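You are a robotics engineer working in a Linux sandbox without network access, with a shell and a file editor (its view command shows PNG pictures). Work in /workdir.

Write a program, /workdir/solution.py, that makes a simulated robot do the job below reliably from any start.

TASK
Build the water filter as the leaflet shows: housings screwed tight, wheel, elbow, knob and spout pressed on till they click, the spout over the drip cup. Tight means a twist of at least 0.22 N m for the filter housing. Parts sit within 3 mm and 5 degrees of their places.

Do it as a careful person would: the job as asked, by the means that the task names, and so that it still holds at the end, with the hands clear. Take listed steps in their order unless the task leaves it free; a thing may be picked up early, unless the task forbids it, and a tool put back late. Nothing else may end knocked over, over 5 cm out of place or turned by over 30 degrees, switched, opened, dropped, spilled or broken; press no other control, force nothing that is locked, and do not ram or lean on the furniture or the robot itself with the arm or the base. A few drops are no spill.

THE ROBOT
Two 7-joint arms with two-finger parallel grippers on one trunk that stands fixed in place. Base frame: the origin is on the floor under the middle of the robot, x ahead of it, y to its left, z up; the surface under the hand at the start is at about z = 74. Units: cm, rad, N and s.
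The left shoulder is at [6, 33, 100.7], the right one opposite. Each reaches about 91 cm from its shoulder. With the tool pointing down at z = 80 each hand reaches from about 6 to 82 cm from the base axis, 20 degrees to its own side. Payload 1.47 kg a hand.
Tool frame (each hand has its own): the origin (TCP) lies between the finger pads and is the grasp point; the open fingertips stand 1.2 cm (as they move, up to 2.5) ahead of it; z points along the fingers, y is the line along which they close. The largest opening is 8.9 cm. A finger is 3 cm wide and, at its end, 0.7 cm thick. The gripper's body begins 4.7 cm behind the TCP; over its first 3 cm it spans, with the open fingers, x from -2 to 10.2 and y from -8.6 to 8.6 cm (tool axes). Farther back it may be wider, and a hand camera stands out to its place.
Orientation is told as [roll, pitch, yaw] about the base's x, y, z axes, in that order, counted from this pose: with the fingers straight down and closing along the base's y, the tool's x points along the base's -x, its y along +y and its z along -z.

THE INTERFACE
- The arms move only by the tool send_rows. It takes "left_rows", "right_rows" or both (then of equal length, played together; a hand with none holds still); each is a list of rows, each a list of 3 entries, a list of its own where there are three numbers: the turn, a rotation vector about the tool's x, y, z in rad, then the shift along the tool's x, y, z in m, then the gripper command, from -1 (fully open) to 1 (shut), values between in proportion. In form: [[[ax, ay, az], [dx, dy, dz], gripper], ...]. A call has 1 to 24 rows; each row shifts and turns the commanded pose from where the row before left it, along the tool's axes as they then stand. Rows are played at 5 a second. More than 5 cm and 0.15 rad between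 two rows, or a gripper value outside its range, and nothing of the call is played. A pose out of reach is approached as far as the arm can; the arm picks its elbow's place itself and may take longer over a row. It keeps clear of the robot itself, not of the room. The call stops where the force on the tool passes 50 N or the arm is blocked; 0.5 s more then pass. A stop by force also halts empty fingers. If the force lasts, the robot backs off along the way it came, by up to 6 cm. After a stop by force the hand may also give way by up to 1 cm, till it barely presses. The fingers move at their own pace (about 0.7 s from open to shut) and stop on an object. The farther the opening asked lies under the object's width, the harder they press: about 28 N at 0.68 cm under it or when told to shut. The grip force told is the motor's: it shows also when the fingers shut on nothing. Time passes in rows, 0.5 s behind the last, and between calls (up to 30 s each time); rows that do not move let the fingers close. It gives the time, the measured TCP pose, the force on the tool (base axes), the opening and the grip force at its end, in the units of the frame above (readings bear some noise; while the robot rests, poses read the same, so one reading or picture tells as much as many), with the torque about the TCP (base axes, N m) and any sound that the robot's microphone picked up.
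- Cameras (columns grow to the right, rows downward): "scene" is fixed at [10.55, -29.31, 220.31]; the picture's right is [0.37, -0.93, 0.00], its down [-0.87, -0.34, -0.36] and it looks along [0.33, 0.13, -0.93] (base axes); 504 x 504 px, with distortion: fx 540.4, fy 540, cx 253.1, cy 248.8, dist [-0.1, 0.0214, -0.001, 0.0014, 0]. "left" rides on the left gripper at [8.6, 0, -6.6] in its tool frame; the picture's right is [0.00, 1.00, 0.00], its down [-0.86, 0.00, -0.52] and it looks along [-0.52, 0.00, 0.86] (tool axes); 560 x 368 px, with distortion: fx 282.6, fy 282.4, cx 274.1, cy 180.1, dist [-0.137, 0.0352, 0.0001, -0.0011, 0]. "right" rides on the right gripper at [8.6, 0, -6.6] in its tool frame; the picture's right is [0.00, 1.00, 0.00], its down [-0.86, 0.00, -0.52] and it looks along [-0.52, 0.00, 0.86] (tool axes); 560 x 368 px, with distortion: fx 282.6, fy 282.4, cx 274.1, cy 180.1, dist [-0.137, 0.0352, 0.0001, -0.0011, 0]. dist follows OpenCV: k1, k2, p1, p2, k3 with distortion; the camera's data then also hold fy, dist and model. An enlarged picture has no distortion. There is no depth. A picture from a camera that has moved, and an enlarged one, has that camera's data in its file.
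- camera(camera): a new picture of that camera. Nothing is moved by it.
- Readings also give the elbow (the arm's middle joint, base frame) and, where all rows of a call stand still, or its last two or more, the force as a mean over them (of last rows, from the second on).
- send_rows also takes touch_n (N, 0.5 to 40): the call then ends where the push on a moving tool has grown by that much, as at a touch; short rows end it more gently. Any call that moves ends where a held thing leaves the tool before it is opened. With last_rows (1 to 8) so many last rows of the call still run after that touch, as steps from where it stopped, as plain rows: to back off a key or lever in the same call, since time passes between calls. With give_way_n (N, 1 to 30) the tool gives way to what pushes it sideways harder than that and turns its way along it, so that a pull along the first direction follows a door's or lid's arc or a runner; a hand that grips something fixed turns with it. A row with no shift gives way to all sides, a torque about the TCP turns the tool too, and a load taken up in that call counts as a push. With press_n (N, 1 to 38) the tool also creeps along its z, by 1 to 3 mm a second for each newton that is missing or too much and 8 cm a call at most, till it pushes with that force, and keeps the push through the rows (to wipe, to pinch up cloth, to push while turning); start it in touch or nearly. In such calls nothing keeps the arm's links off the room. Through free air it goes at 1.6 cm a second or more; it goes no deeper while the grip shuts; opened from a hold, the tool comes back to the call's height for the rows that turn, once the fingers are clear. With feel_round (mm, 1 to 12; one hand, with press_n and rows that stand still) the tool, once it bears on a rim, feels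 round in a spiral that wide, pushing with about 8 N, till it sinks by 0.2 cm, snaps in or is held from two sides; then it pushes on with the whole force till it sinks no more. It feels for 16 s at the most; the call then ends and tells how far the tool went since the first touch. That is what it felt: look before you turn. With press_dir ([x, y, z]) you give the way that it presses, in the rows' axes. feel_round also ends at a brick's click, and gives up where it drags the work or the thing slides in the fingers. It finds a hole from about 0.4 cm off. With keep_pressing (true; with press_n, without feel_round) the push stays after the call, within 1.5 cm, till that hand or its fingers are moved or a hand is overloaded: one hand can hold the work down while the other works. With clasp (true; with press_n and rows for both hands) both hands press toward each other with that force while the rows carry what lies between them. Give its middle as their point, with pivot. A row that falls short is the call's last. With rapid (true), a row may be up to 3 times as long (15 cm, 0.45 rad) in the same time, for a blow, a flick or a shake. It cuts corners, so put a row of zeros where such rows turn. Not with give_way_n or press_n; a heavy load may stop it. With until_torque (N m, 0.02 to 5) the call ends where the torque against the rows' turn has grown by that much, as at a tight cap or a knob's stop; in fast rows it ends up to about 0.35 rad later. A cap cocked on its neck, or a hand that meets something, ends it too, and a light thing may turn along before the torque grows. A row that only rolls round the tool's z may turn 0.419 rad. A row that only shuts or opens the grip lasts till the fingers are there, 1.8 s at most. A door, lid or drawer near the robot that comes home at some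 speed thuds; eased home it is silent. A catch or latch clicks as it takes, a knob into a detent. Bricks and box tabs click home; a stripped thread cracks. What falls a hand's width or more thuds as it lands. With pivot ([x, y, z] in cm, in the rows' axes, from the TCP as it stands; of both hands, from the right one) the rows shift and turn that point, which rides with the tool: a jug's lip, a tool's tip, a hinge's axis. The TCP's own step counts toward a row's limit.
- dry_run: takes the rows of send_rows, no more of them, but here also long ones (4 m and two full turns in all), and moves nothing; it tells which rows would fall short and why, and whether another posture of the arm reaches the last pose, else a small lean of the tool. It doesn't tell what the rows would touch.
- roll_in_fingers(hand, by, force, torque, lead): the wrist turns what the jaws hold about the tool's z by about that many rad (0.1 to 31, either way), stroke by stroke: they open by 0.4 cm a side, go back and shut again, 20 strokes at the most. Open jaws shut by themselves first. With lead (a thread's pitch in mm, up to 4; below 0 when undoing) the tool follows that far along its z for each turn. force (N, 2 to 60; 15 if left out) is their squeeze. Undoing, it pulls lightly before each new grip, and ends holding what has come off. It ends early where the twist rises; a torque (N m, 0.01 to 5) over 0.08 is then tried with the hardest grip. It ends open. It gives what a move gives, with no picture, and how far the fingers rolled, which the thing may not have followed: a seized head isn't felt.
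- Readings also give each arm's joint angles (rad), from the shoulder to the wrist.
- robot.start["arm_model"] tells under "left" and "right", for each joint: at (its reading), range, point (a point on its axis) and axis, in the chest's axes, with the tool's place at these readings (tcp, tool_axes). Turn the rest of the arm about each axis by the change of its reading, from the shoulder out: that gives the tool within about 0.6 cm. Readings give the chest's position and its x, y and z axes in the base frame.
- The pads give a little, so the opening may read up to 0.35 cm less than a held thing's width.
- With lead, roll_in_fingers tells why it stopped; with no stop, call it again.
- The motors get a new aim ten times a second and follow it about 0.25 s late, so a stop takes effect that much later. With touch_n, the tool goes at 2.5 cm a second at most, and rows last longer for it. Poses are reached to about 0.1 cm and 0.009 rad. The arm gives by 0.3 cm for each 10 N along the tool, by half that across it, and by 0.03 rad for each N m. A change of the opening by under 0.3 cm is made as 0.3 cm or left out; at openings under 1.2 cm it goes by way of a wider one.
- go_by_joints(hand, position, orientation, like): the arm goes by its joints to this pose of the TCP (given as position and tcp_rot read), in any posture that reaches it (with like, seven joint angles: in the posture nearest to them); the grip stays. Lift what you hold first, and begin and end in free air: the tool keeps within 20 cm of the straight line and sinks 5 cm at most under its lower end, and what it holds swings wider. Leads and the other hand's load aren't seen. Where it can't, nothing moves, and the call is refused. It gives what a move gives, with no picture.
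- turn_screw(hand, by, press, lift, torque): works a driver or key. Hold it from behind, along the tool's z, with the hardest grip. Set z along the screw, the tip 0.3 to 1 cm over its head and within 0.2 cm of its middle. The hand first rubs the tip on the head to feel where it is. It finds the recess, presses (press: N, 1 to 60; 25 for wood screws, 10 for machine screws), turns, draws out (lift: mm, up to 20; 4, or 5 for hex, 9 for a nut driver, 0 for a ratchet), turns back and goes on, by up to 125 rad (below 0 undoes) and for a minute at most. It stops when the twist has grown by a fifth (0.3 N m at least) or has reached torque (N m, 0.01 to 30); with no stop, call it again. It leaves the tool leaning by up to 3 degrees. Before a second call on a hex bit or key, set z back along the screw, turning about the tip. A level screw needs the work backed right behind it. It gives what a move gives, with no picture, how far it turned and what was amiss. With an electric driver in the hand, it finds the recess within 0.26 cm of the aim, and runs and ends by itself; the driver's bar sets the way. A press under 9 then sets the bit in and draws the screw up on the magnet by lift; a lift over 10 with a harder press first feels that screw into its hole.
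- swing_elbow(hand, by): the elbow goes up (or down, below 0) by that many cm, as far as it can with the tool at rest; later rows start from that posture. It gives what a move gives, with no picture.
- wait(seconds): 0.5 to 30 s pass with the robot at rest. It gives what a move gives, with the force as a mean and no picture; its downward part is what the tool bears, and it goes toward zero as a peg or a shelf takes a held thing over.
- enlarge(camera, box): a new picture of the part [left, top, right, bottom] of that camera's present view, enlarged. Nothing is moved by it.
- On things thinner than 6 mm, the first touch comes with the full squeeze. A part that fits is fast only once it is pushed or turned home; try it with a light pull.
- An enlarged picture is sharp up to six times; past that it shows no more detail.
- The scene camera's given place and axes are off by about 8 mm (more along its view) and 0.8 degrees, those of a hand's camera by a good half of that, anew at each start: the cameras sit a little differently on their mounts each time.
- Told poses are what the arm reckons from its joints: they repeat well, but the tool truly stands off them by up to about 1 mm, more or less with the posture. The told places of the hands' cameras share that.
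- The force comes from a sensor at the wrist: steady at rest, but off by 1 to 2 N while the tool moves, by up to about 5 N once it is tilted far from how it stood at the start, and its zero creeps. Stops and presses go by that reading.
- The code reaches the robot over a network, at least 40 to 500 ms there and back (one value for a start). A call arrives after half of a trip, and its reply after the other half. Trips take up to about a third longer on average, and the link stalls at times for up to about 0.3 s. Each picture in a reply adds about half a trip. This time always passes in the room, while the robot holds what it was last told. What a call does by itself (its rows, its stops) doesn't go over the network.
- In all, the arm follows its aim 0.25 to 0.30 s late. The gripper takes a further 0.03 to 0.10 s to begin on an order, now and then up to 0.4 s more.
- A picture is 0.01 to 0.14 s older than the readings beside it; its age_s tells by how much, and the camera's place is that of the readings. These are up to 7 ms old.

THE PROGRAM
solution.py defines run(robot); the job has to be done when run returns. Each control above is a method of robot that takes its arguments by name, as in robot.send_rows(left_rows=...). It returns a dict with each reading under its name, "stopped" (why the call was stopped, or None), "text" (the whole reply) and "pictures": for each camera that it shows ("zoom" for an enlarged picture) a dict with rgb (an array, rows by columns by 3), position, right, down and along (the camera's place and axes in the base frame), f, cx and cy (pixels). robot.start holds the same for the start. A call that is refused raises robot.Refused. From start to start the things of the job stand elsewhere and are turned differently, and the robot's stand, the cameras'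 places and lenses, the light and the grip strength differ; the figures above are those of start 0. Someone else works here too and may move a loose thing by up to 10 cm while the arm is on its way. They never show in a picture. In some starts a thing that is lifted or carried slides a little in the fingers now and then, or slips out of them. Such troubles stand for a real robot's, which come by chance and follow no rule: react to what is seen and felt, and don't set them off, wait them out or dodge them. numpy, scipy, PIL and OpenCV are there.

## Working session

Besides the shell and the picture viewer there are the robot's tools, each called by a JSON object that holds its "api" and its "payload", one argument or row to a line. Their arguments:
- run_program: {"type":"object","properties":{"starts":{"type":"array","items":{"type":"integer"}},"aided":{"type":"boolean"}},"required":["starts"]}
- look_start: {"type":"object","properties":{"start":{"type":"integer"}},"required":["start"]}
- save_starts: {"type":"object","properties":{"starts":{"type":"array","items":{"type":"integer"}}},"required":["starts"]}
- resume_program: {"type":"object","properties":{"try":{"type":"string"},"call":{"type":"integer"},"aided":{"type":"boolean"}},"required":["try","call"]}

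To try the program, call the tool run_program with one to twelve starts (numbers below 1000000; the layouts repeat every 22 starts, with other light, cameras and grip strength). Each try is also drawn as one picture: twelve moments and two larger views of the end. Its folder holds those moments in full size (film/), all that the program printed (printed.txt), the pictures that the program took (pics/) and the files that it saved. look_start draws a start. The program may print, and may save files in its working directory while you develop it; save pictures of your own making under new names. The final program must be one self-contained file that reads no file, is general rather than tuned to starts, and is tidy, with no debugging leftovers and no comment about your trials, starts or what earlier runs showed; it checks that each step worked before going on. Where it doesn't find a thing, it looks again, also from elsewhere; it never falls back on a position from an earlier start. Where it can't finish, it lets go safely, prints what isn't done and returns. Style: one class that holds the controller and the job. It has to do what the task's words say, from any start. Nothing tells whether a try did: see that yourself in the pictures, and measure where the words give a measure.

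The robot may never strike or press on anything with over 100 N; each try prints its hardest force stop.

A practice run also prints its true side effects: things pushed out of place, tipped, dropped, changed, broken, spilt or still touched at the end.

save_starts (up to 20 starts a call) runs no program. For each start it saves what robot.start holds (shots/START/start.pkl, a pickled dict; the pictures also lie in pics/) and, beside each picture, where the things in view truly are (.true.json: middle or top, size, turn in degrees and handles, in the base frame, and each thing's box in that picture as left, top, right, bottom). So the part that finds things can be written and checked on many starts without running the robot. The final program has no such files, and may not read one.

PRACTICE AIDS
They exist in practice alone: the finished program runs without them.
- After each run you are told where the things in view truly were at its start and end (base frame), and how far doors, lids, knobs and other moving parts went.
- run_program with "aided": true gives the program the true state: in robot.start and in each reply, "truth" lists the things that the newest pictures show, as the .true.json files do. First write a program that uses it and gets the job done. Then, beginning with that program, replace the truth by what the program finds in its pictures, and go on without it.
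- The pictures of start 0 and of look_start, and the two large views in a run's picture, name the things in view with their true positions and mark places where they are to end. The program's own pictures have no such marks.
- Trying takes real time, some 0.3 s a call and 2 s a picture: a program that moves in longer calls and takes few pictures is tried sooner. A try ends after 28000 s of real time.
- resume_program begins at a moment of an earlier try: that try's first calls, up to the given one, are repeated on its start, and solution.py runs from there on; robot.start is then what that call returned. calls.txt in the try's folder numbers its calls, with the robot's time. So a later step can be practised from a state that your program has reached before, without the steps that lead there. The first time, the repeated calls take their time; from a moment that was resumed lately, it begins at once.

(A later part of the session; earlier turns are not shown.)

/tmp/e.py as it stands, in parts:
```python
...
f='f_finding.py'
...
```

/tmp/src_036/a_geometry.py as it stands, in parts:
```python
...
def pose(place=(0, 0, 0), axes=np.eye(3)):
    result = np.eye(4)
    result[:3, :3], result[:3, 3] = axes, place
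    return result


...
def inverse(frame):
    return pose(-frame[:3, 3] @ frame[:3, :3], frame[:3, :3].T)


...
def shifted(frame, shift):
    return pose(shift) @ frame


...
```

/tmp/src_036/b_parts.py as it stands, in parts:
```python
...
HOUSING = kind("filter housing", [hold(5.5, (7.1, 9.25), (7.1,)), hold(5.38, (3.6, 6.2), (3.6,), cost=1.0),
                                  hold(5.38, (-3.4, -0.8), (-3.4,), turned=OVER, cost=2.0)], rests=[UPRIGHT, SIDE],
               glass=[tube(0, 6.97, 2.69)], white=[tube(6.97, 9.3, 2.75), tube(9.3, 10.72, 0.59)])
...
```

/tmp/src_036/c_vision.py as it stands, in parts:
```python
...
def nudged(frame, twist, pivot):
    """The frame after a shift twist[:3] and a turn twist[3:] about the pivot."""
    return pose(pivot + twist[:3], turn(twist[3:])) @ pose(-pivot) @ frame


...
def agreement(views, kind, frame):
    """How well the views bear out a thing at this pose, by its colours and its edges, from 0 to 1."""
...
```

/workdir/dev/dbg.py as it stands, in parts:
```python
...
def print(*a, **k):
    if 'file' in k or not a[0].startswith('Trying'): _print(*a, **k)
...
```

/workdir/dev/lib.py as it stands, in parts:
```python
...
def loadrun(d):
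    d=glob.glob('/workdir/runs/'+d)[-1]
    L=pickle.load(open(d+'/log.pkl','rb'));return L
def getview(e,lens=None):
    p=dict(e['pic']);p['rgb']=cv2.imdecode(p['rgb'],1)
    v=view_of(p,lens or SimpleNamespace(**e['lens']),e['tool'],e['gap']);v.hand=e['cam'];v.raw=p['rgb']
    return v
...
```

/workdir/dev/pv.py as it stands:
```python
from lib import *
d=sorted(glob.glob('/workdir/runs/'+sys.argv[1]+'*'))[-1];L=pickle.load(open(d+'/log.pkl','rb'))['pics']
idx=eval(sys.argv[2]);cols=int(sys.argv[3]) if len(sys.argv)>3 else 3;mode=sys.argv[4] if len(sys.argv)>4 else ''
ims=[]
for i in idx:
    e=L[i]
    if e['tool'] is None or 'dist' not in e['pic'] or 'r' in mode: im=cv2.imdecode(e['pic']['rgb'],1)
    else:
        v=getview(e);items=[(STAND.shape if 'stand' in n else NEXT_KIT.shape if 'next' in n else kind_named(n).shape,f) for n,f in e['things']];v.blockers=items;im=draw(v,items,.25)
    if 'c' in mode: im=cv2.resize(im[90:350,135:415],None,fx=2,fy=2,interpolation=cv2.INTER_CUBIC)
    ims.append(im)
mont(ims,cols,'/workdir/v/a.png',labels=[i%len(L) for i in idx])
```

```bash
cd /workdir; cat src/f_finding.py; cat dev/dbg.py
```

```text
    def among_others(self, views, thing=None):
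        """The views, told what may hide this thing in them."""
        for view in views:
            view.blockers = [(other.kind.shape, other.frame) for other in self.others(thing)]
        return views

    def views_of(self, point, distance, count=2, hands=HANDS):
        views = []
        for _ in range(count):
            views.append(self.look_at(point, distance, hands, views))
        return views

    def close_views(self, thing):
        return self.views_of(middle_of(thing), 19 + np.ptp(thing.kind.shape.skin, axis=0).max() / 2)

    def look_round(self, earlier=()):
        """Views that cover the table, unlike the earlier ones."""
        views = []
        for hand, spots in (("right", ((46, -30), (82, -32), (80, -30), (56, -4))),
                            ("left", ((56, 4), (80, 30), (82, 32), (46, 28)))):
            for spot in spots:
                near = [view for view in views[-1:] if spot[0] > 70] + list(earlier[len(views):len(views) + 1])
                views.append(self.look_at(np.array([*spot, TABLE]), 42, [hand], near))
        for _ in range(3):
            unseen = (np.abs(MAP - [64, -6]) < [34, 52]).all(-1)
            for view in views:
                pixels, steepness = from_above(view, 0)
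                unseen &= (sample(view.clear, pixels) == 0) | (steepness < 0.55)
            unseen = cv2.GaussianBlur(np.float32(unseen), (0, 0), 4 / MAP_CELL)
            if unseen.max() > 0.2:
                spot = MAP[np.unravel_index(unseen.argmax(), MAP_SIZE)].clip((40, -44), (88, 40))
                views.append(self.look_at(np.array([*spot, TABLE]), 40, earlier=views))
        return views

    def loose(self, kind=None):
        """The known parts that are not built in; all, or those of a kind."""
        return [thing for thing in self.things if thing.kind is (kind or thing.kind) and thing.kind.grasps]

    def open_seats(self):
        return [seat for seat in SEATS if not among(seat, self.filled)]

    def has_clicked(self, seat):
        return seat.clicks and among(seat, self.fast)

    def set_filled(self, seats):
        self.filled, self.base.kind = seats, built(seats)

    def lacking(self, kind):
        return sum(seat.kind is kind for seat in self.open_seats()) - len(self.loose(kind))

    def in_doubt(self):
        return any(self.lacking(seat.kind) for seat in SEATS) or any(thing.score < SURE for thing in self.loose())

    def accept(self, found):
        """Adds the best of these finds, as far as parts are lacking."""
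        for thing in sorted(found, key=lambda thing: -thing.score):
            if self.lacking(thing.kind) and not overlaps(thing, self.loose()):
                self.things.append(thing)

    def search(self, views, within=True, tumbled=False):
        """Adds those of the lacking parts that the views show for sure, and returns the likely finds."""
        likely = []
        for group in SEARCH_ORDER:
            wanted = [kind for kind in group if self.lacking(kind)]
            maps_at = colour_maps(views, self.things, self.room) if wanted else None
            for kind in wanted:
                taken = footprints([thing for thing in self.things if thing.kind is not STAND], 0.4)
                allowed = (self.room == 0) & (tumbled | (MAP[..., 0] > 28)) & within & (~taken | (kind is SPOUT))
                found = find(self.among_others(views), maps_at, kind, self.lacking(kind), allowed, tumbled)
                self.note("found", kind.name, *['(%.1f %.1f %.1f) up %.1f s %.2f' % (*t.frame[:3, 3], t.frame[2, 2], t.score) for t in found[:4]])
                likely += found[:self.lacking(kind) + 2]
                self.accept(thing for thing in found if thing.score > SURE)
        return likely

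    def confirm(self):
        """Has a closer look at the parts that were not seen for sure."""
        doubtful = [thing for thing in self.loose() if thing.score < SURE]
        looks = [(self.views_of(middle_of(thing), 26), footprints([thing], 4)) for thing in doubtful]
        self.things = self.others(*doubtful)
        self.accept([thing for views, within in looks for thing in self.search(views, within)])

    def find_base(self, views):
        """Finds the base in the views; where they do not show it, more are added from elsewhere."""
        kind = built(self.filled)
        self.things = self.others(self.base)
        for _ in range(3):
            found = find(self.among_others(views), colour_maps(views, [], self.room), kind, 1, self.room == 0)
            if found:
                self.base = found[0]
                self.things.append(self.base)
                return
            views += self.look_round(views)
        raise Failure("the base is not to be seen")

    def calibrate(self, views, distance):
        """Adds two views of the base for each hand, and fits the base and the cameras' places on the hands to all."""
        middle = carry(self.base.frame, STAGES[1] + 4 * Z)
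        for hand in sorted(HANDS, key=lambda hand: hand != self.hand):
            views += self.views_of(middle, distance, 2, [hand])
        for reach in (0.8, 0.3, 0.15):
            self.base.frame = fit_edges(self.among_others(views, self.base), BASE.shape, self.base.frame,
                                        freedoms_of([X, Y], [Z * 0.03]), reach, 0.4, list(self.lenses.values()))[0]
        self.note("lenses", *[lens.error * [1, 1, 1, 20, 20, 20] for lens in self.lenses.values()])

    def survey(self):
        """Finds the room, the kit and the true places of the cameras on the hands."""
        views = self.look_round()
        self.room = room_of(bare_table(views)[0])
        self.find_base(views)
        self.ground = TABLE + on_floor(np.maximum(self.room, 14))
        self.calibrate(views, 27)
        kits = next_kit(self.among_others(views), self.room)
        self.things, self.room = self.things + kits, np.maximum(self.room, far_corner(kits))
        self.accept(self.search(views))
        self.ground = ground_of(views, self.things, self.room)
        self.calibrate(views, 17)
        self.confirm()
        if self.in_doubt():
            views += self.look_round(views)
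            self.review(views)
        for spout in self.loose(SPOUT):
            guess = shifted(spout.frame, Z * (TABLE - spout.frame[2, 3]))
            self.things.append(thing_at(STAND, settled(self.among_others(views), STAND, [guess], 0.5)[0]))
        self.ground = ground_of(views, self.things, self.room)

    def refit(self, thing, views, reach=0.4, loosely=False):
        """Fits a thing's place to new views, loosely its height and tilt too; tells if they allow that it is there."""
        shape, size = thing.kind.shape, thing.kind.shape.half.max()
        views = [view for view in self.among_others(views, thing) if len(faces_shown(view, thing.kind, thing.frame)) > 8 + size
                 and len(visible_edges(view, shape, thing.frame, 0.3)[0]) > 8 + 2 * size]
        if not views:
            return True
        turns = [] if is_round(thing.kind, thing.frame) else [Z * reach / size / 3]
        freedoms = freedoms_of([reach * X, reach * Y], turns)
        if loosely:
            freedoms = freedoms_of([0.1 * X, 0.1 * Y, reach * Z], [0.03 * X, 0.03 * Y, *turns])
        swings = (0, -0.13, 0.13, -0.3, 0.3) if among(thing.kind, (ELBOW, SPOUT)) and thing.frame[2, 2] > 0.9 else (0,)
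        frames = [fit_edges(views, shape, thing.frame @ yawed((0, 0, 0), swing), freedoms, reach, min(size ** 0.5 / 10, 0.25))[0]
                  for swing in swings]
        scores = [agreement(views, thing.kind, frame) - 0.05 * (swing != 0) for frame, swing in zip(frames, swings)]
        frame, score = frames[np.argmax(scores)], max(scores)
        if len(swings) > 1: self.note("swings", np.array(scores), np.degrees([heading((inverse(thing.frame) @ f)[:, 0]) for f in frames]))
        self.note("refit", thing.kind.name, (frame - thing.frame)[:3, 3], round(score, 2))
        is_there = score > max(LIKELY, thing.score / 2)
        thing.frame, thing.score = (frame, max(score, thing.score)) if is_there else (thing.frame, 0.0)
        return is_there

    def expect(self, thing, view, **options):
        if not self.refit(thing, [view], **options):
            raise Failure(f"the {thing.kind.name} is not where it should be", thing)

    def check_placed(self, thing, frame):
        """Looks how a part sits that the hand has just left at this pose on the base."""
        view, on_base = self.picture(self.hand), inverse(self.base.frame) @ frame
        thing.frame, thing.flat, thing.score = frame, False, SURE
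        self.expect(self.base, view, reach=0.2)
        thing.frame = self.base.frame @ on_base
        if thing.kind is RING:
            views = self.among_others([view, self.look_at(frame[:3, 3], 22, [self.hand], [view])], thing)
            hanging = thing.frame @ turns_of(6) @ pose(0.6 * Z, turn(0.25 * X))
            thing.frame, thing.score = best_fit(views, RING, [thing.frame, *hanging])
            if thing.score < FAIR:
                raise Failure("the sealing ring is not where it should be", thing)
        else:
            self.expect(thing, view, loosely=True)
        self.note("PLACED", thing.kind.name, (inverse(self.base.frame) @ thing.frame)[:3, 3], "tilt", np.degrees(angle_between(thing.frame[:3, 2], Z)).round(1),
                  "yaw", np.degrees(heading((inverse(self.base.frame) @ thing.frame)[:, 0])).round(1), round(thing.score, 2))

    def shows_in_seat(self, seat, views, default):
        """How well the views bear out a part in this seat; the default where they cannot tell."""
        frame = self.base.frame @ seat.frame
        for view in views:
            view.blockers = [(BASE.shape, self.base.frame), *((thing.kind.shape, thing.frame) for thing in self.loose()),
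                             *((other.kind.shape, self.base.frame @ other.frame) for other in self.filled if other is not seat)]
        showing = [view for view in views if unblocked(view, carry(frame, seat.kind.shape.skin[:60])).mean() > 0.4]
        if not showing:
            return default
        return agreement(showing, seat.kind, fit_edges(showing, seat.kind.shape, frame, freedoms_of(0.1 * np.eye(3)), 0.2)[0])

    def check_seats(self, views):
        """Counts a seat as open again where its part has gone."""
        kept = []
        for seat in self.filled[::-1]:
            is_covered = any(np.linalg.norm((other.frame - seat.frame)[:2, 3]) < 1 for other in kept)
            self.note("SEATS", seat.kind.name, None if is_covered else self.shows_in_seat(seat, views, None))
            if (is_covered or self.shows_in_seat(seat, views, 1) > LIKELY
                    or self.shows_in_seat(seat, self.close_views(thing_at(seat.kind, self.base.frame @ seat.frame)), 1) > 0.22):
                kept.insert(0, seat)
        self.set_filled(kept)

    def fallen(self, views, kind, point, reach, hints=()):
        """The likeliest pose near the point of a lacking part, in whatever way it lies."""
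        heights = relief_of(TABLE + on_floor(200 * np.sign(self.room)), self.things)[..., 0]
        thing = find_fallen(self.among_others(views), kind, heights, point, reach, hints)
        self.note("FALLEN", kind.name, middle_of(thing), "tilt", np.degrees(angle_between(thing.frame[:3, 2], Z)).round(), round(thing.score, 2), "flat", thing.flat, "reach", reach)
        return thing

    def examine(self, finds):
        """Has a close look at finds, the likeliest first, and adds those that it bears out, as they prove to lie."""
        examined = []
        for thing in sorted(finds, key=lambda thing: -thing.score):
            same_kind = [other for other in examined if other.kind is thing.kind]
            if thing.score > LIKELY and self.lacking(thing.kind) and not overlaps(thing, self.loose() + same_kind):
                self.things.append(thing)
                views = self.close_views(thing)
                self.things = self.others(thing)
                examined.append(self.fallen(views, thing.kind, middle_of(thing), 3, [thing.frame]))
                self.accept(other for other in examined[-1:] if other.score > SURE + 0.05)
        self.accept(thing for thing in examined if thing.score > FAIR)

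    def verify(self, thing, views):
        """Tells if a thing lies as it was known to; where the views do not bear that out, close ones are added."""
        points = carry(thing.frame, thing.kind.shape.skin[:30])
        showing = [view for view in self.among_others(views, thing) if unblocked(view, points).mean() > 0.6]
        if thing.score and self.refit(thing, showing and best_views(showing, thing.frame, thing.kind), loosely=not thing.flat):
            return True
        views += self.close_views(thing)
        return self.refit(thing, views[-2:], loosely=not thing.flat)

    def review(self, views, point=None):
        """Checks what is known against the views, and searches anew for all parts in doubt, also round the point."""
        if not self.verify(self.base, views):
            self.find_base(views + self.look_round(views))
            self.refit(self.base, self.close_views(self.base), 0.8)
        for thing in self.loose():
            self.verify(thing, views)
        self.check_seats(views)
        finds = [thing for thing in self.loose() if thing.score < SURE]
        self.things = self.others(*finds)
        for seat in filter(lambda seat: self.lacking(seat.kind), self.open_seats()):
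            finds.append(thing_at(seat.kind, self.base.frame @ seat.frame, self.shows_in_seat(seat, views, 0), flat=False))
            if point is not None and seat is last_seat(seat.kind):
                finds.append(self.fallen(views, seat.kind, point, 14))
        known = self.others()
        finds += self.search(views, tumbled=True)
        self.things = known
        self.examine(finds)

    def look_again(self, point, suspect):
        """Brings what is known up to date: round the point, then on the whole table and along the base."""
        if among(suspect, self.loose()):
            self.things, suspect.score = self.others(suspect), SURE
            self.examine([suspect])
        self.review(self.views_of(point * (1, 1, 0) + Z * (TABLE + 3), 31, 3), point)
        if self.in_doubt():
            self.review(self.look_round(views))
        for along in (-10, 10):
            if self.in_doubt():
                point = carry(self.base.frame, (along, 0, 3))
                self.review(self.views_of(point, 31, 4), point)

    def note(self, *words):
        pass


MAXFAIL = 7
_print = print
def print(*a, **k):
    if 'file' in k or not a[0].startswith('Trying'): _print(*a, **k)
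import pickle, time, sys, json, traceback
np.set_printoptions(precision=2, suppress=True, linewidth=200)
class Dbg(FilterBuilder):
    def __init__(s, robot):
        s.out = open('out.txt', 'w', buffering=1); s.pics = []; s.n = 0; s.truth = []; s.t0 = time.time()
        s.resumed = robot.start['t'] > 1
        if s.resumed:
            old = pickle.load(open('/workdir/shots/0/start.pkl', 'rb'))
            class R:
                start = old
            super().__init__(R); s.robot, s.state = robot, robot.start
        else: super().__init__(robot)
        if s.resumed: s.restore()
        s.keep(robot.start)
    def checkpoint(s, tag):
        import os, copy
        os.makedirs('/workdir/ck', exist_ok=True)
        d = {k: v for k, v in vars(s).items() if k not in ('robot', 'state', 'out', 'pics', 't0', 'resumed', 'fails')}
        class P(pickle.Pickler):
            def persistent_id(p, o):
                for k, v in globals().items():
                    if k.isupper() and v is o and isinstance(o, SimpleNamespace): return k
                if o is s.base.kind: return 'None'
                for i, v in enumerate(SEATS):
                    if v is o: return 'SEATS[%d]' % i
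        import gzip
        with gzip.open('/workdir/ck/%s.gz' % s.key(), 'wb', 1) as f: P(f).dump(d)
        s.note('CHECKPOINT', tag, 'call', s.n, 't', s.state['t'], '/workdir/ck/%s.gz' % s.key())
    def key(s): return '_'.join('%.0f' % v for v in (*s.state['left_position'], *s.state['right_position'])) + '_%.0f' % s.state['t']
    def restore(s):
        import gzip, glob
        class U(pickle.Unpickler):
            def persistent_load(p, k): return eval(k)
        here = np.array(s.key().split('_'), float)
        f = min(glob.glob('/workdir/ck/*.gz'), key=lambda f: np.abs(np.array(f[12:-3].split('_'), float) - here).sum())
        vars(s).update(U(gzip.open(f)).load()); s.base.kind = built(s.filled); s.note('restored', f, s.key())
    def true_local(s, name, near):
        if not s.truth: return
        b = [t for t in s.truth if 'filter base' in t['name']][-1]
        B = yawed((*b['centre'][:2], TABLE), np.radians(b['yaw'])) @ pose((0, 3.55, 0))
        for t in s.last_truth:
            if t['name'].endswith(name) and np.linalg.norm((carry(inverse(B), t['centre']) - near)[:2]) < 6: s.note('TRUE', carry(inverse(B), t['centre']), 'z', np.array(t['foot_top_z']) - 74, 'tilt', t['tilt'], 'yaw', (t['yaw'] - b['yaw']) % 360)
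    def true_yaw(s, t):
        if not s.truth: return
        v = view_of(s.state['pictures'][s.hand], s.lenses[s.hand], s.tool(s.hand), s.gap(s.hand))
        u, w = pixels_of(v, carry(t.frame, [[0, 0, 2.4]]))[0].clip((20, 20), (540, 348))
        r = s.robot.enlarge(camera=s.hand, box=[int(u - 18), int(w - 18), int(u + 18), int(w + 18)]); s.n += 1
        b = [o for o in s.truth if 'filter base' in o['name']][-1]
        for o in r.get('truth') or []:
            if o['name'].endswith(t.kind.name): s.note('TRUEYAW', t.kind.name, 'true', o['yaw'], 'mine %.1f' % np.degrees(heading(t.frame[:, 0])), 'base', b['yaw'], 'mine %.1f' % np.degrees(heading(s.base.frame[:, 0])), 'tilt', o['tilt'], o['centre'], o.get('handles'))
    def keep(s, r):
        if r.get('truth'): s.last_truth = r['truth']
        for t in r.get('truth') or []:
            s.truth = [o for o in s.truth if not (o['name'] == t['name'] and np.linalg.norm(np.subtract(o['centre'], t['centre'])) < 1)] + [t]
    def note(s, *w):
        if w[0] == 'SEATS' and (w[2] is None or w[2] > .4): return
        print('   ', *w, file=s.out)
        if w[0] == 'FALLEN': s.note('TRUE', *[(t['centre'], t['tilt']) for t in s.truth if w[1] in t['name']][-3:])
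        if w[0] == 'PLACED' and w[1] in ('elbow', 'spout') or w[0] == 'off' and s.load.kind.name in ('elbow', 'spout'): s.true_yaw(s.load or [t for t in s.things if t.kind.name == w[1]][0])
        elif w[0] == 'PLACED': s.true_local(w[1], w[2])
        if w[0] in ('SEATED', 'SURVEYED'): s.send('right', [STILL]); s.checkpoint(w[-1])
        if w[0] == 'FAILURE':
            s.fails = getattr(s, 'fails', 0) + 1
            if s.fails > MAXFAIL: raise SystemError('enough')
    def call(s, control, **k):
        s.state.pop('truth', None)
        try: super().call(control, **k); r = s.state
        except Refusal as e:
            print('REFUSED', control, e, file=s.out); raise
        s.n += 1; s.keep(r)
        h = k.get('hand') or k.get('camera') or ('left' if 'left_rows' in k else 'right')
        if control in ('camera', 'enlarge'):
            p = r['pictures'][h if control == 'camera' else 'zoom']
            q = dict(p); q['rgb'] = cv2.imencode('.png', p['rgb'])[1]
            s.pics.append(dict(n=s.n, cam=h, pic=q, tool=s.tool(h) if h != 'scene' else None, gap=s.gap(h) if h != 'scene' else None, truth=r.get('truth'),
                               lens=dict(vars(s.lenses[h])) if h != 'scene' else None, things=[(t.kind.name, t.frame.copy()) for t in s.things] + [(q.kind.name, s.base.frame @ q.frame) for q in s.filled]))
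            print(s.n, 'pic', len(s.pics) - 1, h, file=s.out)
        else:
            o = {a: b for a, b in k.items() if not a.endswith('rows') and a not in ('hand', 'position', 'orientation', 'like', 'press_dir')}
            extra = [l for l in r['text'].split('\n') if l and not l.startswith(('t:', 'left_', 'right_', 'chest', 'truth', 'stops so far')) and 'joints allow' not in l]
            print(s.n, control[:4], h[0], o or '', 'p', np.array(r[h + '_position']), 'F', np.array(r[h + '_wrist_force']).round(1), 'M', np.array(r[h + '_moment']), 'g', r[h + '_finger_gap'], r[h + '_grip_force'], ' '.join(extra).replace('the force on the tool changed by as much as was asked','TOUCH').split('; the commanded pose')[0][:500], *[l for l in extra if l.startswith('heard')], file=s.out)
        return r['stopped']
    def build(s):
        if not s.resumed: return super().build()
        if not s.filled: s.persist(s.fetch_early)
        s.fill_seats()
    def look_again(s, point, suspect):
        super().look_again(point, suspect)
        for seat in SEATS:
            if s.lacking(seat.kind) and seat is last_seat(seat.kind): s.note('LACKING', seat.kind.name, [(t['centre'], t['tilt']) for t in s.truth if seat.kind.name in t['name']][-2:])
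    def save(s):
        s.note('real %.0f s, cpu %.0f s, sim %.0f s' % (time.time() - s.t0, time.process_time(), s.state['t']))
        pickle.dump(dict(pics=s.pics, truth=s.truth), open('log.pkl', 'wb'))
def run(robot):
    s = Dbg(robot)
    try: main(s)
    except SystemError: s.note('ENOUGH')
    except Exception: traceback.print_exc(file=s.out); _print(traceback.format_exc()[-300:])
    finally: s.save()
def main(s): s.work()
```

```bash
cd /workdir; grep -n -B45 -A25 "FAILURE the base" runs/036_start56/out.txt | cut -c1-220 | head -120; python pv.py 036_start56 "[89,90,91,92]" 2 2>&1 | tail -2; ls dev/pv.py pv.py
```

```text
674-331 pic 86 right
675-    refit base [-0.02 -0.01  0.  ] 0.79
676-    refit filter housing [-0.08  0.03 -0.  ] 0.66
677-    PLACED filter housing [-10.75   0.57   3.9 ] tilt 0.0 yaw 105.0 0.66
678-    TRUE [-10.8    0.55   9.3 ] z [ 3.9 14.7] tilt 0 yaw 285.0
679-    TAKE filter housing left cost 0.1 lean 0 w 5.5 [62.88 -4.21 77.9 ]
680-332 send l  p [ 30.95  35.49 101.63] F [-0.3  0.1  0.2] M [-0.01 -0.05 -0.05] g 7.87 0.0 
681-    route right 138
682-333 go_b r  p [ 51.43 -25.7  106.6 ] F [ 1.1 -0.1  0.7] M [ 0.05  0.15 -0.04] g 7.87 0.1 
683-334 go_b r  p [ 30.99 -35.52 101.68] F [ 1.2  0.5 -0.3] M [-0.07  0.17  0.  ] g 7.87 0.0 
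684-    route left 142
685-335 go_b l  p [ 52.95  21.58 107.14] F [ 0.  -0.4 -0.1] M [ 0.06 -0.01 -0.05] g 7.87 0.1 
686-336 go_b l  p [62.81 -4.22 94.15] F [ 0.1 -0.4  0.6] M [ 0.05  0.01 -0.03] g 7.87 0.0 
687-337 pic 87 left
688-    refit filter housing [-0.07  0.04  0.  ] 0.52
689-338 send l {'touch_n': 12} p [62.89 -4.18 90.72] F [ 0.  -0.1 -0.5] M [ 0.01  0.   -0.05] g 7.87 0.2 
690-339 send l {'touch_n': 6} p [62.81 -4.16 87.19] F [ 0.1 -0.1  0.2] M [ 0.01  0.   -0.04] g 7.87 0.1 
691-340 send l  p [62.85 -4.23 87.24] F [ 1.5 -1.9  0.1] M [-0.2  -0.2  -0.04] g 5.36 28.0 
692-341 roll l {'by': 31, 'torque': 0.3, 'lead': 1.8} p [62.94 -4.22 86.87] F [-0.1 -0.1 -0.2] M [ 0.   -0.03 -0.04] g 6.73 0.1 fingers rolled: 16.581 strokes: 6
693-342 roll l {'by': 31, 'torque': 0.3, 'lead': 1.8} p [62.91 -4.25 86.77] F [-0.1  0.  -0.4] M [-0.02 -0.02 -0.04] g 6.73 0.0 fingers rolled: 2.321 strokes: 3 stopped: the twist at the wrist rose to the torque asked fo
694-343 send l  p [62.91 -4.25 86.77] F [-0.2  0.  -0.1] M [-0.02 -0.04 -0.04] g 7.9 0.2 
695-344 send l {'touch_n': 6} p [62.89 -4.25 93.71] F [-0.6 -0.3 -1.1] M [ 0.03 -0.1  -0.04] g 7.9 0.2 
696-345 pic 88 left
697-    refit base [-0.01  0.14  0.  ] 0.78
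698-    refit filter housing [-0.08  0.01 -0.05] 0.53
699-    PLACED filter housing [-10.75   0.59   3.25] tilt 0.6 yaw 0.0 0.53
700-    TRUE [-10.8    0.55   8.7 ] z [ 3.3 14.1] tilt 0 yaw 271.0
701-    SEATED filter housing
702-346 send r  p [ 30.98 -35.51 101.72] F [ 1.   0.5 -0.4] M [-0.08  0.13  0.  ] g 7.87 0.1 
703-    CHECKPOINT filter housing call 346 t 717.5 /workdir/ck/63_-4_94_31_-36_102_718.gz
704-    TAKE filter housing left cost 4.2 lean 33 w 5.5 [78.06 34.1  76.75]
705-347 send l  p [62.89 -4.25 93.73] F [-0.2 -0.2 -0.4] M [ 0.02 -0.03 -0.03] g 7.9 0.0 
706-    route left 38
707-348 go_b l  p [74.78 24.96 84.59] F [0.4 0.4 0.5] M [-0.08  0.05 -0.02] g 7.9 0.0 
708-349 pic 89 left
709-    refit filter housing [ 0.03 -0.16  0.  ] 0.72
710-350 send l {'touch_n': 12} p [75.85 24.58 81.22] F [ 0.2 -0.2  0.4] M [ 0.    0.02 -0.03] g 7.9 0.1 
711-351 send l {'touch_n': 6} p [76.74 24.46 77.81] F [ 0.2 -0.1  0.7] M [-0.03  0.03 -0.02] g 7.9 0.0 
712-352 send l  p [76.72 24.46 77.79] F [ 0.  -0.3  0.2] M [ 0.02  0.   -0.03] g 5.4 28.1 
713-353 send l {'touch_n': 15} p [76.72 24.44 84.8 ] F [-0.3  0.1 -0.6] M [-0.06 -0.04 -0.07] g 5.21 28.3 
714-    route left 103
715-354 go_b l  p [ 53.57  -4.07 103.78] F [-0.3  0.  -0.4] M [-0.02 -0.01 -0.07] g 5.21 27.6 
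716-355 go_b l  p [53.64 -4.07 97.68] F [-0.5 -0.1 -0.4] M [-0.02 -0.02 -0.05] g 5.21 27.0 
717-356 pic 90 left
718-    refit base [0.02 0.04 0.  ] 0.32
719:    FAILURE the base is not where it should be
720-357 send l {'touch_n': 15} p [ 53.63  -4.06 101.72] F [-0.6  0.1 -0.5] M [-0.01 -0.04 -0.08] g 5.21 27.2 
721-    route left 119
722-358 go_b l  p [47.31 -1.72 96.07] F [-0.5 -0.1 -0.5] M [ 0.02 -0.06 -0.03] g 5.21 27.5 
723-359 go_b l  p [47.55  1.17 96.99] F [-0.4  0.1 -0.8] M [-0.04 -0.05 -0.03] g 5.21 27.9 
724-360 go_b l  p [48.27 12.02 94.68] F [-0.9 -0.3 -0.5] M [ 0.04 -0.07  0.03] g 5.21 27.0 
725-361 go_b l  p [45.04 14.01 81.07] F [-0.4 -0.1 -0.6] M [ 0.   -0.06 -0.02] g 5.21 27.4 
726-362 pic 91 left
727-    load [ 0.26  0.   -0.  ] [ 0. -0.  0.] 0.07
728-    load [-0.03  0.05  0.09] [-0.    0.04 -0.01] 0.03
729-    load [0.98 0.15 0.99] [-0.01  0.03 -0.02] -0.06
730-    load [-0.91 -0.15 -1.75] [ 0.01 -0.22  0.02] -0.03
731-    load [-0.5   0.   -0.73] [-0.   -0.09 -0.  ] -0.08
732-    load [0.73 0.   0.75] [-0.   0.1 -0. ] -0.11
733-    load [1.29 0.   1.43] [-0.   0.2 -0. ] -0.06
734-363 send l {'touch_n': 8} p [45.06 13.89 79.6 ] F [-1.2  0.2  0.5] M [-0.04 -0.14 -0.01] g 5.21 27.1 stopped in row 1 (left hand): TOUCH
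735-    route left 162
736-364 go_b l  p [45.09 13.97 85.67] F [-0.5 -0.2 -0.9] M [ 0.01 -0.07 -0.01] g 5.21 27.1 
737-365 go_b l  p [55.56 11.06 86.1 ] F [-0.4 -0.4 -1.1] M [ 0.04 -0.07 -0.03] g 5.21 27.0 
738-366 go_b l  p [69.15 26.5  87.07] F [ 0.8  0.9 -0.1] M [-0.15  0.06 -0.02] g 5.09 23.4 
739-367 go_b l  p [75.9  24.82 81.15] F [ 1.1  0.  -0.6] M [-0.04  0.12  0.03] g 5.09 24.0 
740-368 pic 92 left
741-    load [0.21 0.   0.01] [ 0. -0.  0.] 0.07
742-    load [0.16 0.03 0.09] [-0.  0. -0.] 0.03
743-    load [1.09 0.42 0.86] [-0.01  0.01 -0.03] 0.23
744-    load [-1.05  0.   -1.57] [-0.  -0.2 -0. ] -0.22
python3.13: can't open file '/workdir/pv.py': [Errno 2] No such file or directory
dev/pv.pyls: cannot access 'pv.py': No such file or directory
```

```bash
cd /workdir/dev; python pv.py 036_start56 "[89,90,91,92]" 2 2>&1 | tail -2; ls -la v/a.png ../v/a.png; sed -n 744,790p ../runs/036_start56/out.txt | cut -c1-200
```

```text
-rw-r--r-- 1 agent agent 1332162 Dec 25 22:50 ../v/a.png
    load [-1.05  0.   -1.57] [-0.  -0.2 -0. ] -0.22
    load [-0.74  0.   -0.84] [-0.   -0.11 -0.  ] -0.15
    load [0.68 0.   0.73] [0.  0.1 0. ] -0.08
    load [ 1.26 -0.    1.4 ] [-0.    0.21 -0.  ] -0.07
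369 send l {'touch_n': 8} p [76.53 24.78 79.65] F [0.3 0.1 0.5] M [-0.03 -0.03 -0.05] g 5.09 24.2 stopped in row 1 (left hand): TOUCH
370 send l {'touch_n': 5} p [76.45 24.77 79.63] F [-0.2 -0.1  1. ] M [ 0.    0.03 -0.02] g 5.09 23.8 stopped in row 2 (left hand): TOUCH
371 send l  p [76.38 24.86 79.65] F [0.2 0.2 0.6] M [-0.06  0.02 -0.04] g 7.87 0.0 
372 send l {'touch_n': 6} p [74.59 24.98 86.27] F [ 0.  -0.1 -0.2] M [ 0.01 -0.04 -0.04] g 7.87 0.0 
373 send l {'touch_n': 15} p [72.69 25.18 93.01] F [0.  0.1 0.4] M [-0.04 -0.02 -0.05] g 7.87 0.1 
    route left 41
374 go_b l  p [51.92 -5.93 98.7 ] F [-0.1 -0.1  0. ] M [ 0.01  0.   -0.05] g 7.87 0.0 
375 pic 93 left
    route left 56
376 go_b l  p [53.57 -1.5  98.81] F [-0.2  0.   0.6] M [-0.02 -0.02 -0.05] g 7.87 0.0 
377 pic 94 left
    route left 111
378 go_b l  p [ 30.93  35.53 101.65] F [-0.2 -0.5  0.8] M [ 0.05 -0.04 -0.06] g 7.87 0.0 
    route right 85
379 go_b r  p [ 58.93 -14.87  95.24] F [ 1.2  0.6 -1.1] M [-0.03  0.13  0.12] g 7.87 0.1 
380 pic 95 right
    route right 33
381 go_b r  p [ 53.16  -8.38 105.23] F [ 1.1  0.3 -0.9] M [-0.02  0.12  0.08] g 7.87 0.1 
382 pic 96 right
    route right 33
383 go_b r  p [ 61.23 -17.01 100.73] F [ 1.1  0.4 -1.1] M [-0.01  0.12  0.1 ] g 7.87 0.0 
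384 pic 97 right
    refit base [0.01 0.04 0.  ] 0.76
    refit top bar [-0.02  0.05  0.  ] 0.6
    refit knob [ 0.13 -0.14  0.  ] 0.71
    refit wheel [ 0.05 -0.18  0.  ] 0.81
    refit drip cup [-0.12  0.01  0.  ] 0.75
    refit drip grid [ 0.27 -0.19  0.  ] 0.78
    refit spout collar [-0.03 -0.61  0.  ] 0.72
    TAKE filter housing left cost 3.5 lean 47 w 5.5 [77.85 33.83 78.35]
385 send l  p [ 30.92  35.53 101.64] F [0.  0.  0.1] M [-0.03  0.01 -0.05] g 7.87 0.1 
    route right 89
386 go_b r  p [ 30.97 -35.51 101.76] F [ 0.7 -0.2 -0.2] M [0.01 0.1  0.01] g 7.87 0.0 
    route left 139
387 go_b l  p [ 54.8   36.23 102.26] F [ 0.4 -0.3  0.2] M [ 0.04  0.05 -0.02] g 7.87 0.0 
388 go_b l  p [74.78 24.37 85.54] F [0.2 0.2 0.6] M [-0.07 -0.02 -0.04] g 7.87 0.0 
389 pic 98 left
    refit filter housing [0.04 0.05 0.  ] 0.16
    FAILURE the filter housing is not where it should be
390 send l {'touch_n': 15} p [72.87 24.57 92.26] F [ 0.6 -0.1  0.2] M [-0.01  0.03  0.02] g 7.87 0.1 
    route left 40
391 go_b l  p [73.61 25.1  93.06] F [-0.1 -0.3  0.1] M [ 0.02 -0.04 -0.04] g 7.87 0.1 
392 pic 99 leftls: cannot access 'v/a.png': No such file or directory
```

View /workdir/v/a.png

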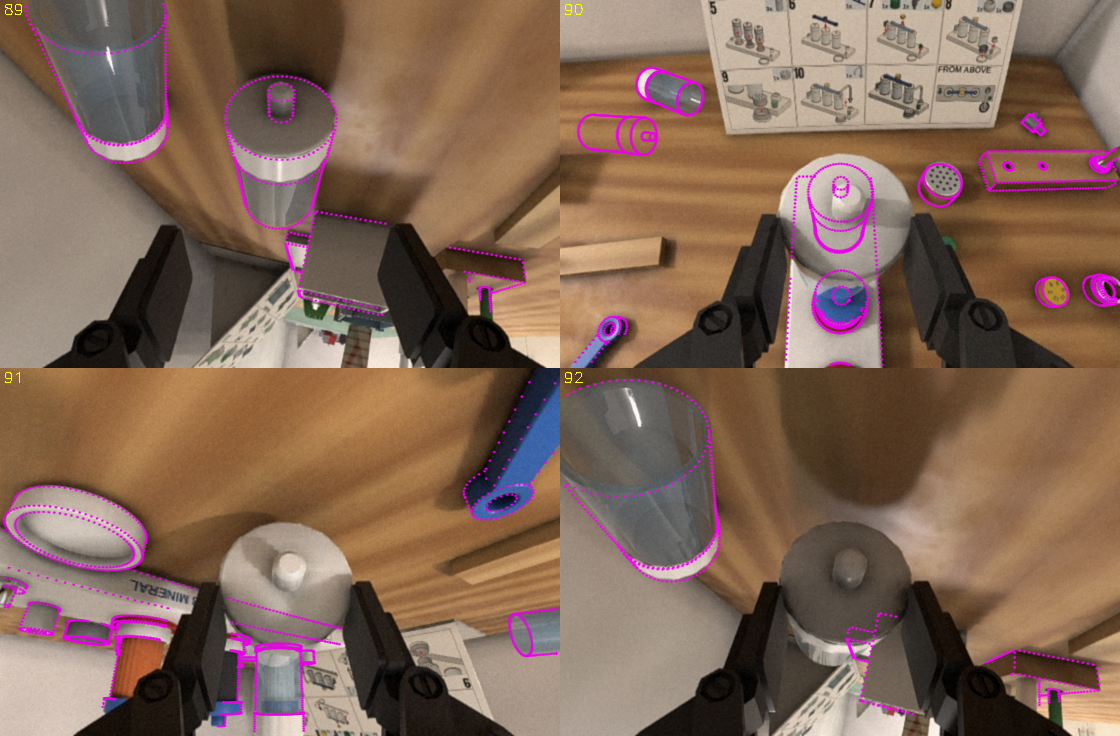

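```bash
cd /workdir; cat dev/pv.py dev/lib.py | head -80; grep -n "^def \|^[A-Z_, ]* = " src/c_vision.py; sed -n '/^def agreement/,/^def /p;/^def best_fit/,/^def /p;/^def settled/,/^def /p;/^def fit_edges/,/^def /p' src/c_vision.py
```

```text
from lib import *
d=sorted(glob.glob('/workdir/runs/'+sys.argv[1]+'*'))[-1];L=pickle.load(open(d+'/log.pkl','rb'))['pics']
idx=eval(sys.argv[2]);cols=int(sys.argv[3]) if len(sys.argv)>3 else 3;mode=sys.argv[4] if len(sys.argv)>4 else ''
ims=[]
for i in idx:
    e=L[i]
    if e['tool'] is None or 'dist' not in e['pic'] or 'r' in mode: im=cv2.imdecode(e['pic']['rgb'],1)
    else:
        v=getview(e);items=[(STAND.shape if 'stand' in n else NEXT_KIT.shape if 'next' in n else kind_named(n).shape,f) for n,f in e['things']];v.blockers=items;im=draw(v,items,.25)
    if 'c' in mode: im=cv2.resize(im[90:350,135:415],None,fx=2,fy=2,interpolation=cv2.INTER_CUBIC)
    ims.append(im)
mont(ims,cols,'/workdir/v/a.png',labels=[i%len(L) for i in idx])
import glob,pickle,sys
for f in sorted(glob.glob('/workdir/src/[a-d]_*.py')): exec(compile(open(f).read(),f,'exec'))
from mont import mont
np.set_printoptions(precision=3,suppress=True,linewidth=150)
def load(d): return pickle.load(open('/workdir/runs/'+d+'/log.pkl','rb'))
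def mkview(e):
    tool=pose(*e['pose']);v=view_of(e['pic'],tool);v.blockers=[(shape_of(fingers(e['r'][e['cam']+'_finger_gap'])),tool,.5)];v.raw=e['pic']['rgb'];v.tag=e['tag'];return v
def draw(v,items,sp=.12,s=1,crop=None):
    im=cv2.resize(v.raw if hasattr(v,'raw') else v.rgb.astype(np.uint8),None,fx=s,fy=s,interpolation=cv2.INTER_CUBIC)
    im=np.clip(im*min(2.2,235/max(30,np.percentile(im,99.5))),0,255).astype(np.uint8);allp=[]
    for sh,T in items:
        p=visible_edges(v,sh,T,sp)[1];allp.append(p)
        for u in (p+.5)*s-.5: cv2.circle(im,tuple(int(round(a*16)) for a in u),10,(255,0,255),-1,cv2.LINE_AA,4)
    if crop:
        p=np.vstack(allp)
        if len(p):
            c=((p.min(0)+p.max(0))/2+.5)*s;im=cv2.getRectSubPix(im,crop,tuple(map(float,c)))
        else: im=im[:crop[1],:crop[0]]
    return im
def tri(vs,uv):
    A=np.zeros((3,3));b=np.zeros(3)
    for v,u in zip(vs,uv):
        K=np.array([[v.focal[0],0,v.middle[0]],[0,v.focal[1],v.middle[1]],[0,0,1]])
        n=cv2.undistortPoints(np.array(u,float).reshape(1,1,2),K,np.array(v.dist)).ravel();d=unit(camera_in(v)[:3,:3]@np.r_[n,1]);M=np.eye(3)-np.outer(d,d);A+=M;b+=M@camera_in(v)[:3,3]
    return np.linalg.solve(A,b)
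def onz(v,u,z):
    K=np.array([[v.focal[0],0,v.middle[0]],[0,v.focal[1],v.middle[1]],[0,0,1]])
    n=cv2.undistortPoints(np.array(u,float).reshape(-1,1,2),K,np.array(v.dist)).reshape(-1,2);d=np.c_[n,np.ones(len(n))]@camera_in(v)[:3,:3].T;c=camera_in(v)[:3,3];return c+d*(z-c[2])/d[:,2:]
import time
def loadrun(d):
    d=glob.glob('/workdir/runs/'+d)[-1]
    L=pickle.load(open(d+'/log.pkl','rb'));return L
def getview(e,lens=None):
    p=dict(e['pic']);p['rgb']=cv2.imdecode(p['rgb'],1)
    v=view_of(p,lens or SimpleNamespace(**e['lens']),e['tool'],e['gap']);v.hand=e['cam'];v.raw=p['rgb']
    return v
def survey(n,cal=True):
    L=loadrun('01[12]_start%d'%n);ls={}
    for h in HANDS:
        e=[e for e in L['pics'] if e['cam']==h][3];ls[h]=lens_of({**e['pic'],'rgb':cv2.imdecode(e['pic']['rgb'],1)},e['tool'])
        if cal:ls[h].error=pickle.load(open('/workdir/dev/cal.pkl','rb'))[n,h]
    return L,[getview(e,ls[e['cam']]) for e in L['pics']],ls
KINDS=[BASE,RING,SEDIMENT,CARBON,MINERAL,CAP,HOUSING,BAR,KNOB,WHEEL,ELBOW,COLLAR,CUP,GRID,SPOUT]
def kind_named(n): return [k for k in KINDS if k.name in n][-1] if 'collar' not in n else COLLAR
def truthpose(t):
    k=kind_named(t['name']);c=np.array(t['centre']);y=np.radians(t['yaw'])
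    if k is BASE:return k,yawed((*c[:2],TABLE),y)@pose((0,3.55,0))
    s=k.shape.skin;mid=(s.min(0)+s.max(0))/2
    if t['tilt']>45:return k,yawed(c,y)@pose(axes=turn(-Y*np.pi/2))@pose(-mid)
    return k,yawed(c,y)@pose(-mid)
5:def camera_of(picture):
10:def tones_of(rgb):
14:def lens_of(picture, tool):
24:def view_of(picture, lens, tool, gap):
38:def clear_of(view, placed):
50:def colours_at(view, pixels):
56:def camera_in(view):
61:def pixels_of(view, points, camera=None):
73:def sample(image, pixels):
78:def unblocked(view, points):
92:def visible_edges(view, shape, frame, spacing):
106:def finger_edges(view):
114:def edge_strength(view, pixels, normals):
121:def edge_agreement(view, pixels, normals):
126:def edge_match(view, pixels, normals):
131:def nudged(frame, twist, pivot):
136:def fit_edges(views, shape, frame, freedoms, reach, spacing=0.25, lenses=()):
185:def freedoms_of(shifts=(), turns=()):
191:MAP_LOW, MAP_CELL, MAP_SIZE = np.array([22.0, -72.0]), 0.4, (211, 341)
192:MAP_INDICES = np.moveaxis(np.indices(MAP_SIZE), 0, -1)
193:MAP = MAP_LOW + MAP_CELL * MAP_INDICES
194:FLOOR_LOW, FLOOR_CELL, FLOOR_SIZE = np.array([-30.0, -90.0]), 0.25, np.array([560, 720])
197:def cells_of(points):
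202:def from_above(view, height):
210:def map_cells(points):
215:def unexplained(view, things, room):
227:def colour_maps(views, things, room):
242:def template_of(kind, rest):
258:def is_round(kind, frame):
262:def proposals(maps_at, kind, rests, allowed):
290:def faces_shown(view, kind, frame):
296:def agreement(views, kind, frame):
311:def best_views(views, frame, kind, count=3):
323:def square(size):
327:def bare_table(views, things=()):
339:def room_of(wood):
351:def searched(views, kind, frame, shifts, turns):
367:def grid_of(reach, step, first=X, second=Y):
372:def settled(views, kind, frames, reach):
386:def footprints(things, margin):
394:SURE, FAIR, LIKELY = 0.5, 0.36, 0.28
397:def find(views, maps_at, kind, count, allowed, tumbled=False):
411:def overlaps(thing, things):
417:def middle_of(thing):
421:def spread(frames, points):
427:def outlines_of(kind, random):
440:def novelty_of(view):
456:def evidence(view, field, outlines, frames):
473:def jostled(frames, middle, shift, angle, random):
481:def is_sunk(kind, frame, blockers):
488:def dots_on(view, grid):
495:def lead_of(views, kind, first, second):
510:def laid_flat(kind, frame, leeway):
520:def best_fit(views, kind, frames):
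531:def fallen_poses(kind, heights, point, reach, leaning, random):
543:def best_coloured(views, kind, frames, random):
552:NARROWING = ((1000, 0.4, 3.0), (500, 0.3, 2.5), (250, 0.25, 2.0), (120, 0.2, 1.5), (80, 0.15, 1.0), (50, 0.1, 0.7), (40, 0.07, 0.7))
555:def find_fallen(views, kind, heights, point, reach, hints=()):
def fit_edges(views, shape, frame, freedoms, reach, spacing=0.25, lenses=()):
    """Moves a pose till the shape's edges lie on those in the views.

    freedoms are twists about the shape's middle, each as long as the pose may be off that way;
    reach is how far edges are sought. The places of the given lenses on their hands are fitted too,
    and once they are near, to the fingers as well.
    Returns the pose and the share of edge points that found an edge.
    """
    freedoms = np.reshape(freedoms, (-1, 6))
    start, pivot = frame, carry(frame, shape.frames[:, :3, 3].mean(0))
    own, play = len(freedoms), np.array([0.45] * 3 + [0.007] * 3)
    values = np.concatenate([np.zeros(own), *(lens.error / play for lens in lenses)])
    for width in reach * np.array([1, 0.5, 0.25, 0.12]):
        rows, offsets, strengths, scales = [], [], [], []
        for view, on_fingers in product(views, (False, True) if lenses and reach < 0.5 else [False]):
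            points, pixels, normals = finger_edges(view) if on_fingers else visible_edges(view, shape, frame, spacing)
            if len(points) < 5:
                continue
            scale = view.focal[0] / np.linalg.norm(points - camera_in(view)[:3, 3], axis=1).mean()
            moved = [pixels if on_fingers else pixels_of(view, carry(nudged(np.eye(4), 1e-3 * twist, pivot), points))
                     for twist in freedoms]
            moved += [pixels_of(view, points, camera_in(view) @ twisted(1e-3 * twist)) if lens is view.lens else pixels
                      for lens in lenses for twist in np.diag(play)]
            rows.append(np.stack([((m - pixels) * normals).sum(1) for m in moved], 1) * 1e3 / scale)
            steps = np.linspace(-1, 1, 41) * max(2.5 * width * scale, 4)
            across = edge_strength(view, pixels[:, None] + steps[:, None] * normals[:, None], normals)[0]
            before, peak, after = across[:, :-2], across[:, 1:-1], across[:, 2:]
            fine = 0.5 * (before - after) / np.minimum(before - 2 * peak + after, -1e-6)
            offsets.append((steps[1:-1] + fine.clip(-1, 1) * (steps[1] - steps[0])) / scale)
            strengths.append(np.where((peak > before) & (peak >= after), peak.clip(0) / (peak.clip(0) + 8), 0))
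            scales.append(np.full((len(points), 1), max(width, 0.7 / scale, 0.03)))
        if not rows:
            return start, 0.0
        rows, offsets, strengths, scales = (np.vstack(v) for v in (rows, offsets, strengths, scales))
        change = np.zeros_like(values)
        for _ in range(6):
            weights = strengths * np.exp(-0.5 * ((offsets - (rows @ change)[:, None]) / scales) ** 2)
            found = weights.max(1)
            goal = (weights ** 2 * offsets).sum(1) / ((weights ** 2).sum(1) + 1e-9)
            trust = found / (found + 0.25) / scales[:, 0] ** 2 * spacing / 2
            change = np.linalg.solve(rows.T @ (rows * trust[:, None]) + np.eye(len(values)),
                                     rows.T @ (goal * trust) - values)
        values += change
        frame = nudged(start, values[:own] @ freedoms, pivot)
        for lens, error in zip(lenses, values[own:].reshape(-1, 6)):
            lens.error = error * play
    return frame, found.mean()


def freedoms_of(shifts=(), turns=()):
def agreement(views, kind, frame):
    """How well the views bear out a thing at this pose, by its colours and its edges, from 0 to 1."""
    scores, weights = [], []
    for view in views:
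        _, pixels, normals = visible_edges(view, kind.shape, frame, 0.3)
        shown = faces_shown(view, kind, frame)
        if len(pixels) > 8 and len(shown) > 5:
            likeness = colours_at(view, pixels_of(view, carry(frame, kind.shape.skin[shown])))[0]
            likeness = likeness[np.arange(len(shown)), kind.shape.tints[shown]]
            scores.append([likeness.mean() / 255, edge_match(view, pixels, normals).mean()])
            weights.append(len(pixels) / np.linalg.norm((view.told - frame)[:3, 3]))
    colour, edges = np.average(scores, 0, weights) if scores else (0, 0)
    return min(colour / 0.35, 1) * edges


def best_views(views, frame, kind, count=3):
def settled(views, kind, frames, reach):
    """The pose, near one of these, at which a thing rests in the views; and how well they bear it out."""
    views, shifts = best_views(views, frames[0], kind), grid_of(reach, 0.25)
    step = min(0.8 / np.ptp(kind.shape.skin[:200], axis=0).max(), 0.14)
    rough = [searched(views, kind, frame, shifts, np.outer([0] if is_round(kind, frame) else range(-2, 3), Z * step))
             for frame in frames]
    fits = []
    for frame, _ in sorted(rough, key=lambda pair: -pair[1])[:2]:
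        freedoms = freedoms_of([0.3 * X, 0.3 * Y], [] if is_round(kind, frame) else [Z * step])
        frame = fit_edges(views, kind.shape, frame, freedoms, 0.25, kind.shape.half.max() ** 0.5 / 6)[0]
        fits.append((frame, agreement(views, kind, frame)))
    return max(fits, key=lambda pair: pair[1] + 0.03 * (is_upright(pair[0]) and pair[0][2, 3] > TABLE + 0.5))


def footprints(things, margin):
def best_fit(views, kind, frames):
    """The pose that the views bear out best, fitted freely from each of these; and how well."""
    def merit(frame):
        return agreement(views, kind, frame) + 0.05 * (laid_flat(kind, frame, 0.4) is not None) - is_sunk(kind, frame, views[0].blockers)

    freedoms = freedoms_of(0.3 * np.eye(3), 0.1 * np.eye(3))
    twins = max((fit_edges(views, kind.shape, frame, freedoms, 0.3, 0.15)[0] for frame in frames), key=merit) @ kind.twins
    frame = twins[twins[:, 2, 2].round(3).argmax()]
    return frame, agreement(views, kind, frame)


def fallen_poses(kind, heights, point, reach, leaning, random):
```

```bash
cd /workdir; sed -n '/^def searched/,/^def settled/p' src/c_vision.py
cat > dev/t34.py <<'E'
from lib import *
L=loadrun('036_start56')['pics']
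for i in (90,91,92):
    e=L[i];v=getview(e);v.blockers=[]
    # expected load pose: from the take
    e0=L[89]
    f0=[f for n,f in e0['things'] if n=='filter housing' and abs(f[0,3]-78)<1][0]
    t0=pose((76.72,24.46,77.79),e0['tool'][:3,:3])
    inh=inverse(t0)@f0
    F=e['tool']@inh;x,y,z=e['tool'][:3,:3].T
    print(i,'in hand',inh[:3,3],inh[:3,2], agreement([v],HOUSING,F))
    t=time.time();res=[]
    for a in np.arange(-.8,.81,.2):
        G=nudged(F,np.r_[0,0,0,a*y],e['tool'][:3,3])
        for dx in np.arange(-2.5,2.6,.5):
            for dz in np.arange(-2.5,2.6,.5):
                res.append((agreement([v],HOUSING,shifted(G,dx*x+dz*z)),a,dx,dz))
    res.sort(reverse=True);print(time.time()-t,np.array(res[:5]))
E
cd dev; python t34.py
```

```text
def searched(views, kind, frame, shifts, turns):
    """The pose, among these small changes of it, at which the thing's edges are best borne out; and how well."""
    pivot = carry(frame, kind.middle)
    scores, count = np.zeros((len(turns), len(shifts))) - 0.3 * np.linalg.norm(shifts, axis=1), 20
    for view in views:
        points, pixels, normals = visible_edges(view, kind.shape, frame, kind.shape.half.max() ** 0.5 / 4)
        if len(points) > 8:
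            moves = pixels_of(view, points.mean(0) + shifts) - pixels_of(view, points.mean(0))
            count += len(points)
            for index, twist in enumerate(turns):
                turned = pixels_of(view, carry(nudged(np.eye(4), np.r_[0, 0, 0, twist], pivot), points))
                scores[index] += edge_agreement(view, turned[:, None] + moves, normals).sum(0)
    index, shift = np.unravel_index(scores.argmax(), scores.shape)
    return nudged(frame, np.r_[shifts[shift], turns[index]], pivot), scores.max() / count


def grid_of(reach, step, first=X, second=Y):
    steps = np.arange(-round(reach / step), round(reach / step) + 1) * step
    return np.array([a * first + b * second for a in steps for b in steps if np.hypot(a, b) < reach + step / 2])


def settled(views, kind, frames, reach):
90 in hand [-7.906  0.084  5.765] [ 0.867  0.001 -0.499] 0.1327747150303227
1.0589003562927246 [[ 0.495  0.2    0.5    2.   ]
 [ 0.484 -0.     1.     2.   ]
 [ 0.475  0.4    0.     2.5  ]
 [ 0.455  0.6    0.     2.   ]
 [ 0.427 -0.2    1.5    2.   ]]
91 in hand [-7.906  0.084  5.765] [ 0.867  0.001 -0.499] -0.001658900693627074
1.0449192523956299 [[ 0.568 -0.     1.     2.   ]
 [ 0.561  0.2    0.5    2.   ]
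 [ 0.523  0.6    0.     2.   ]
 [ 0.523  0.4    0.5    1.5  ]
 [ 0.51   0.2    1.     1.5  ]]
92 in hand [-7.906  0.084  5.765] [ 0.867  0.001 -0.499] -0.020117376845253714
1.0579161643981934 [[ 0.589 -0.     1.     2.   ]
 [ 0.561  0.2    1.     1.5  ]
 [ 0.542  0.2    0.5    2.5  ]
 [ 0.518  0.2    0.5    2.   ]
 [ 0.496  0.4    0.5    2.   ]]
```

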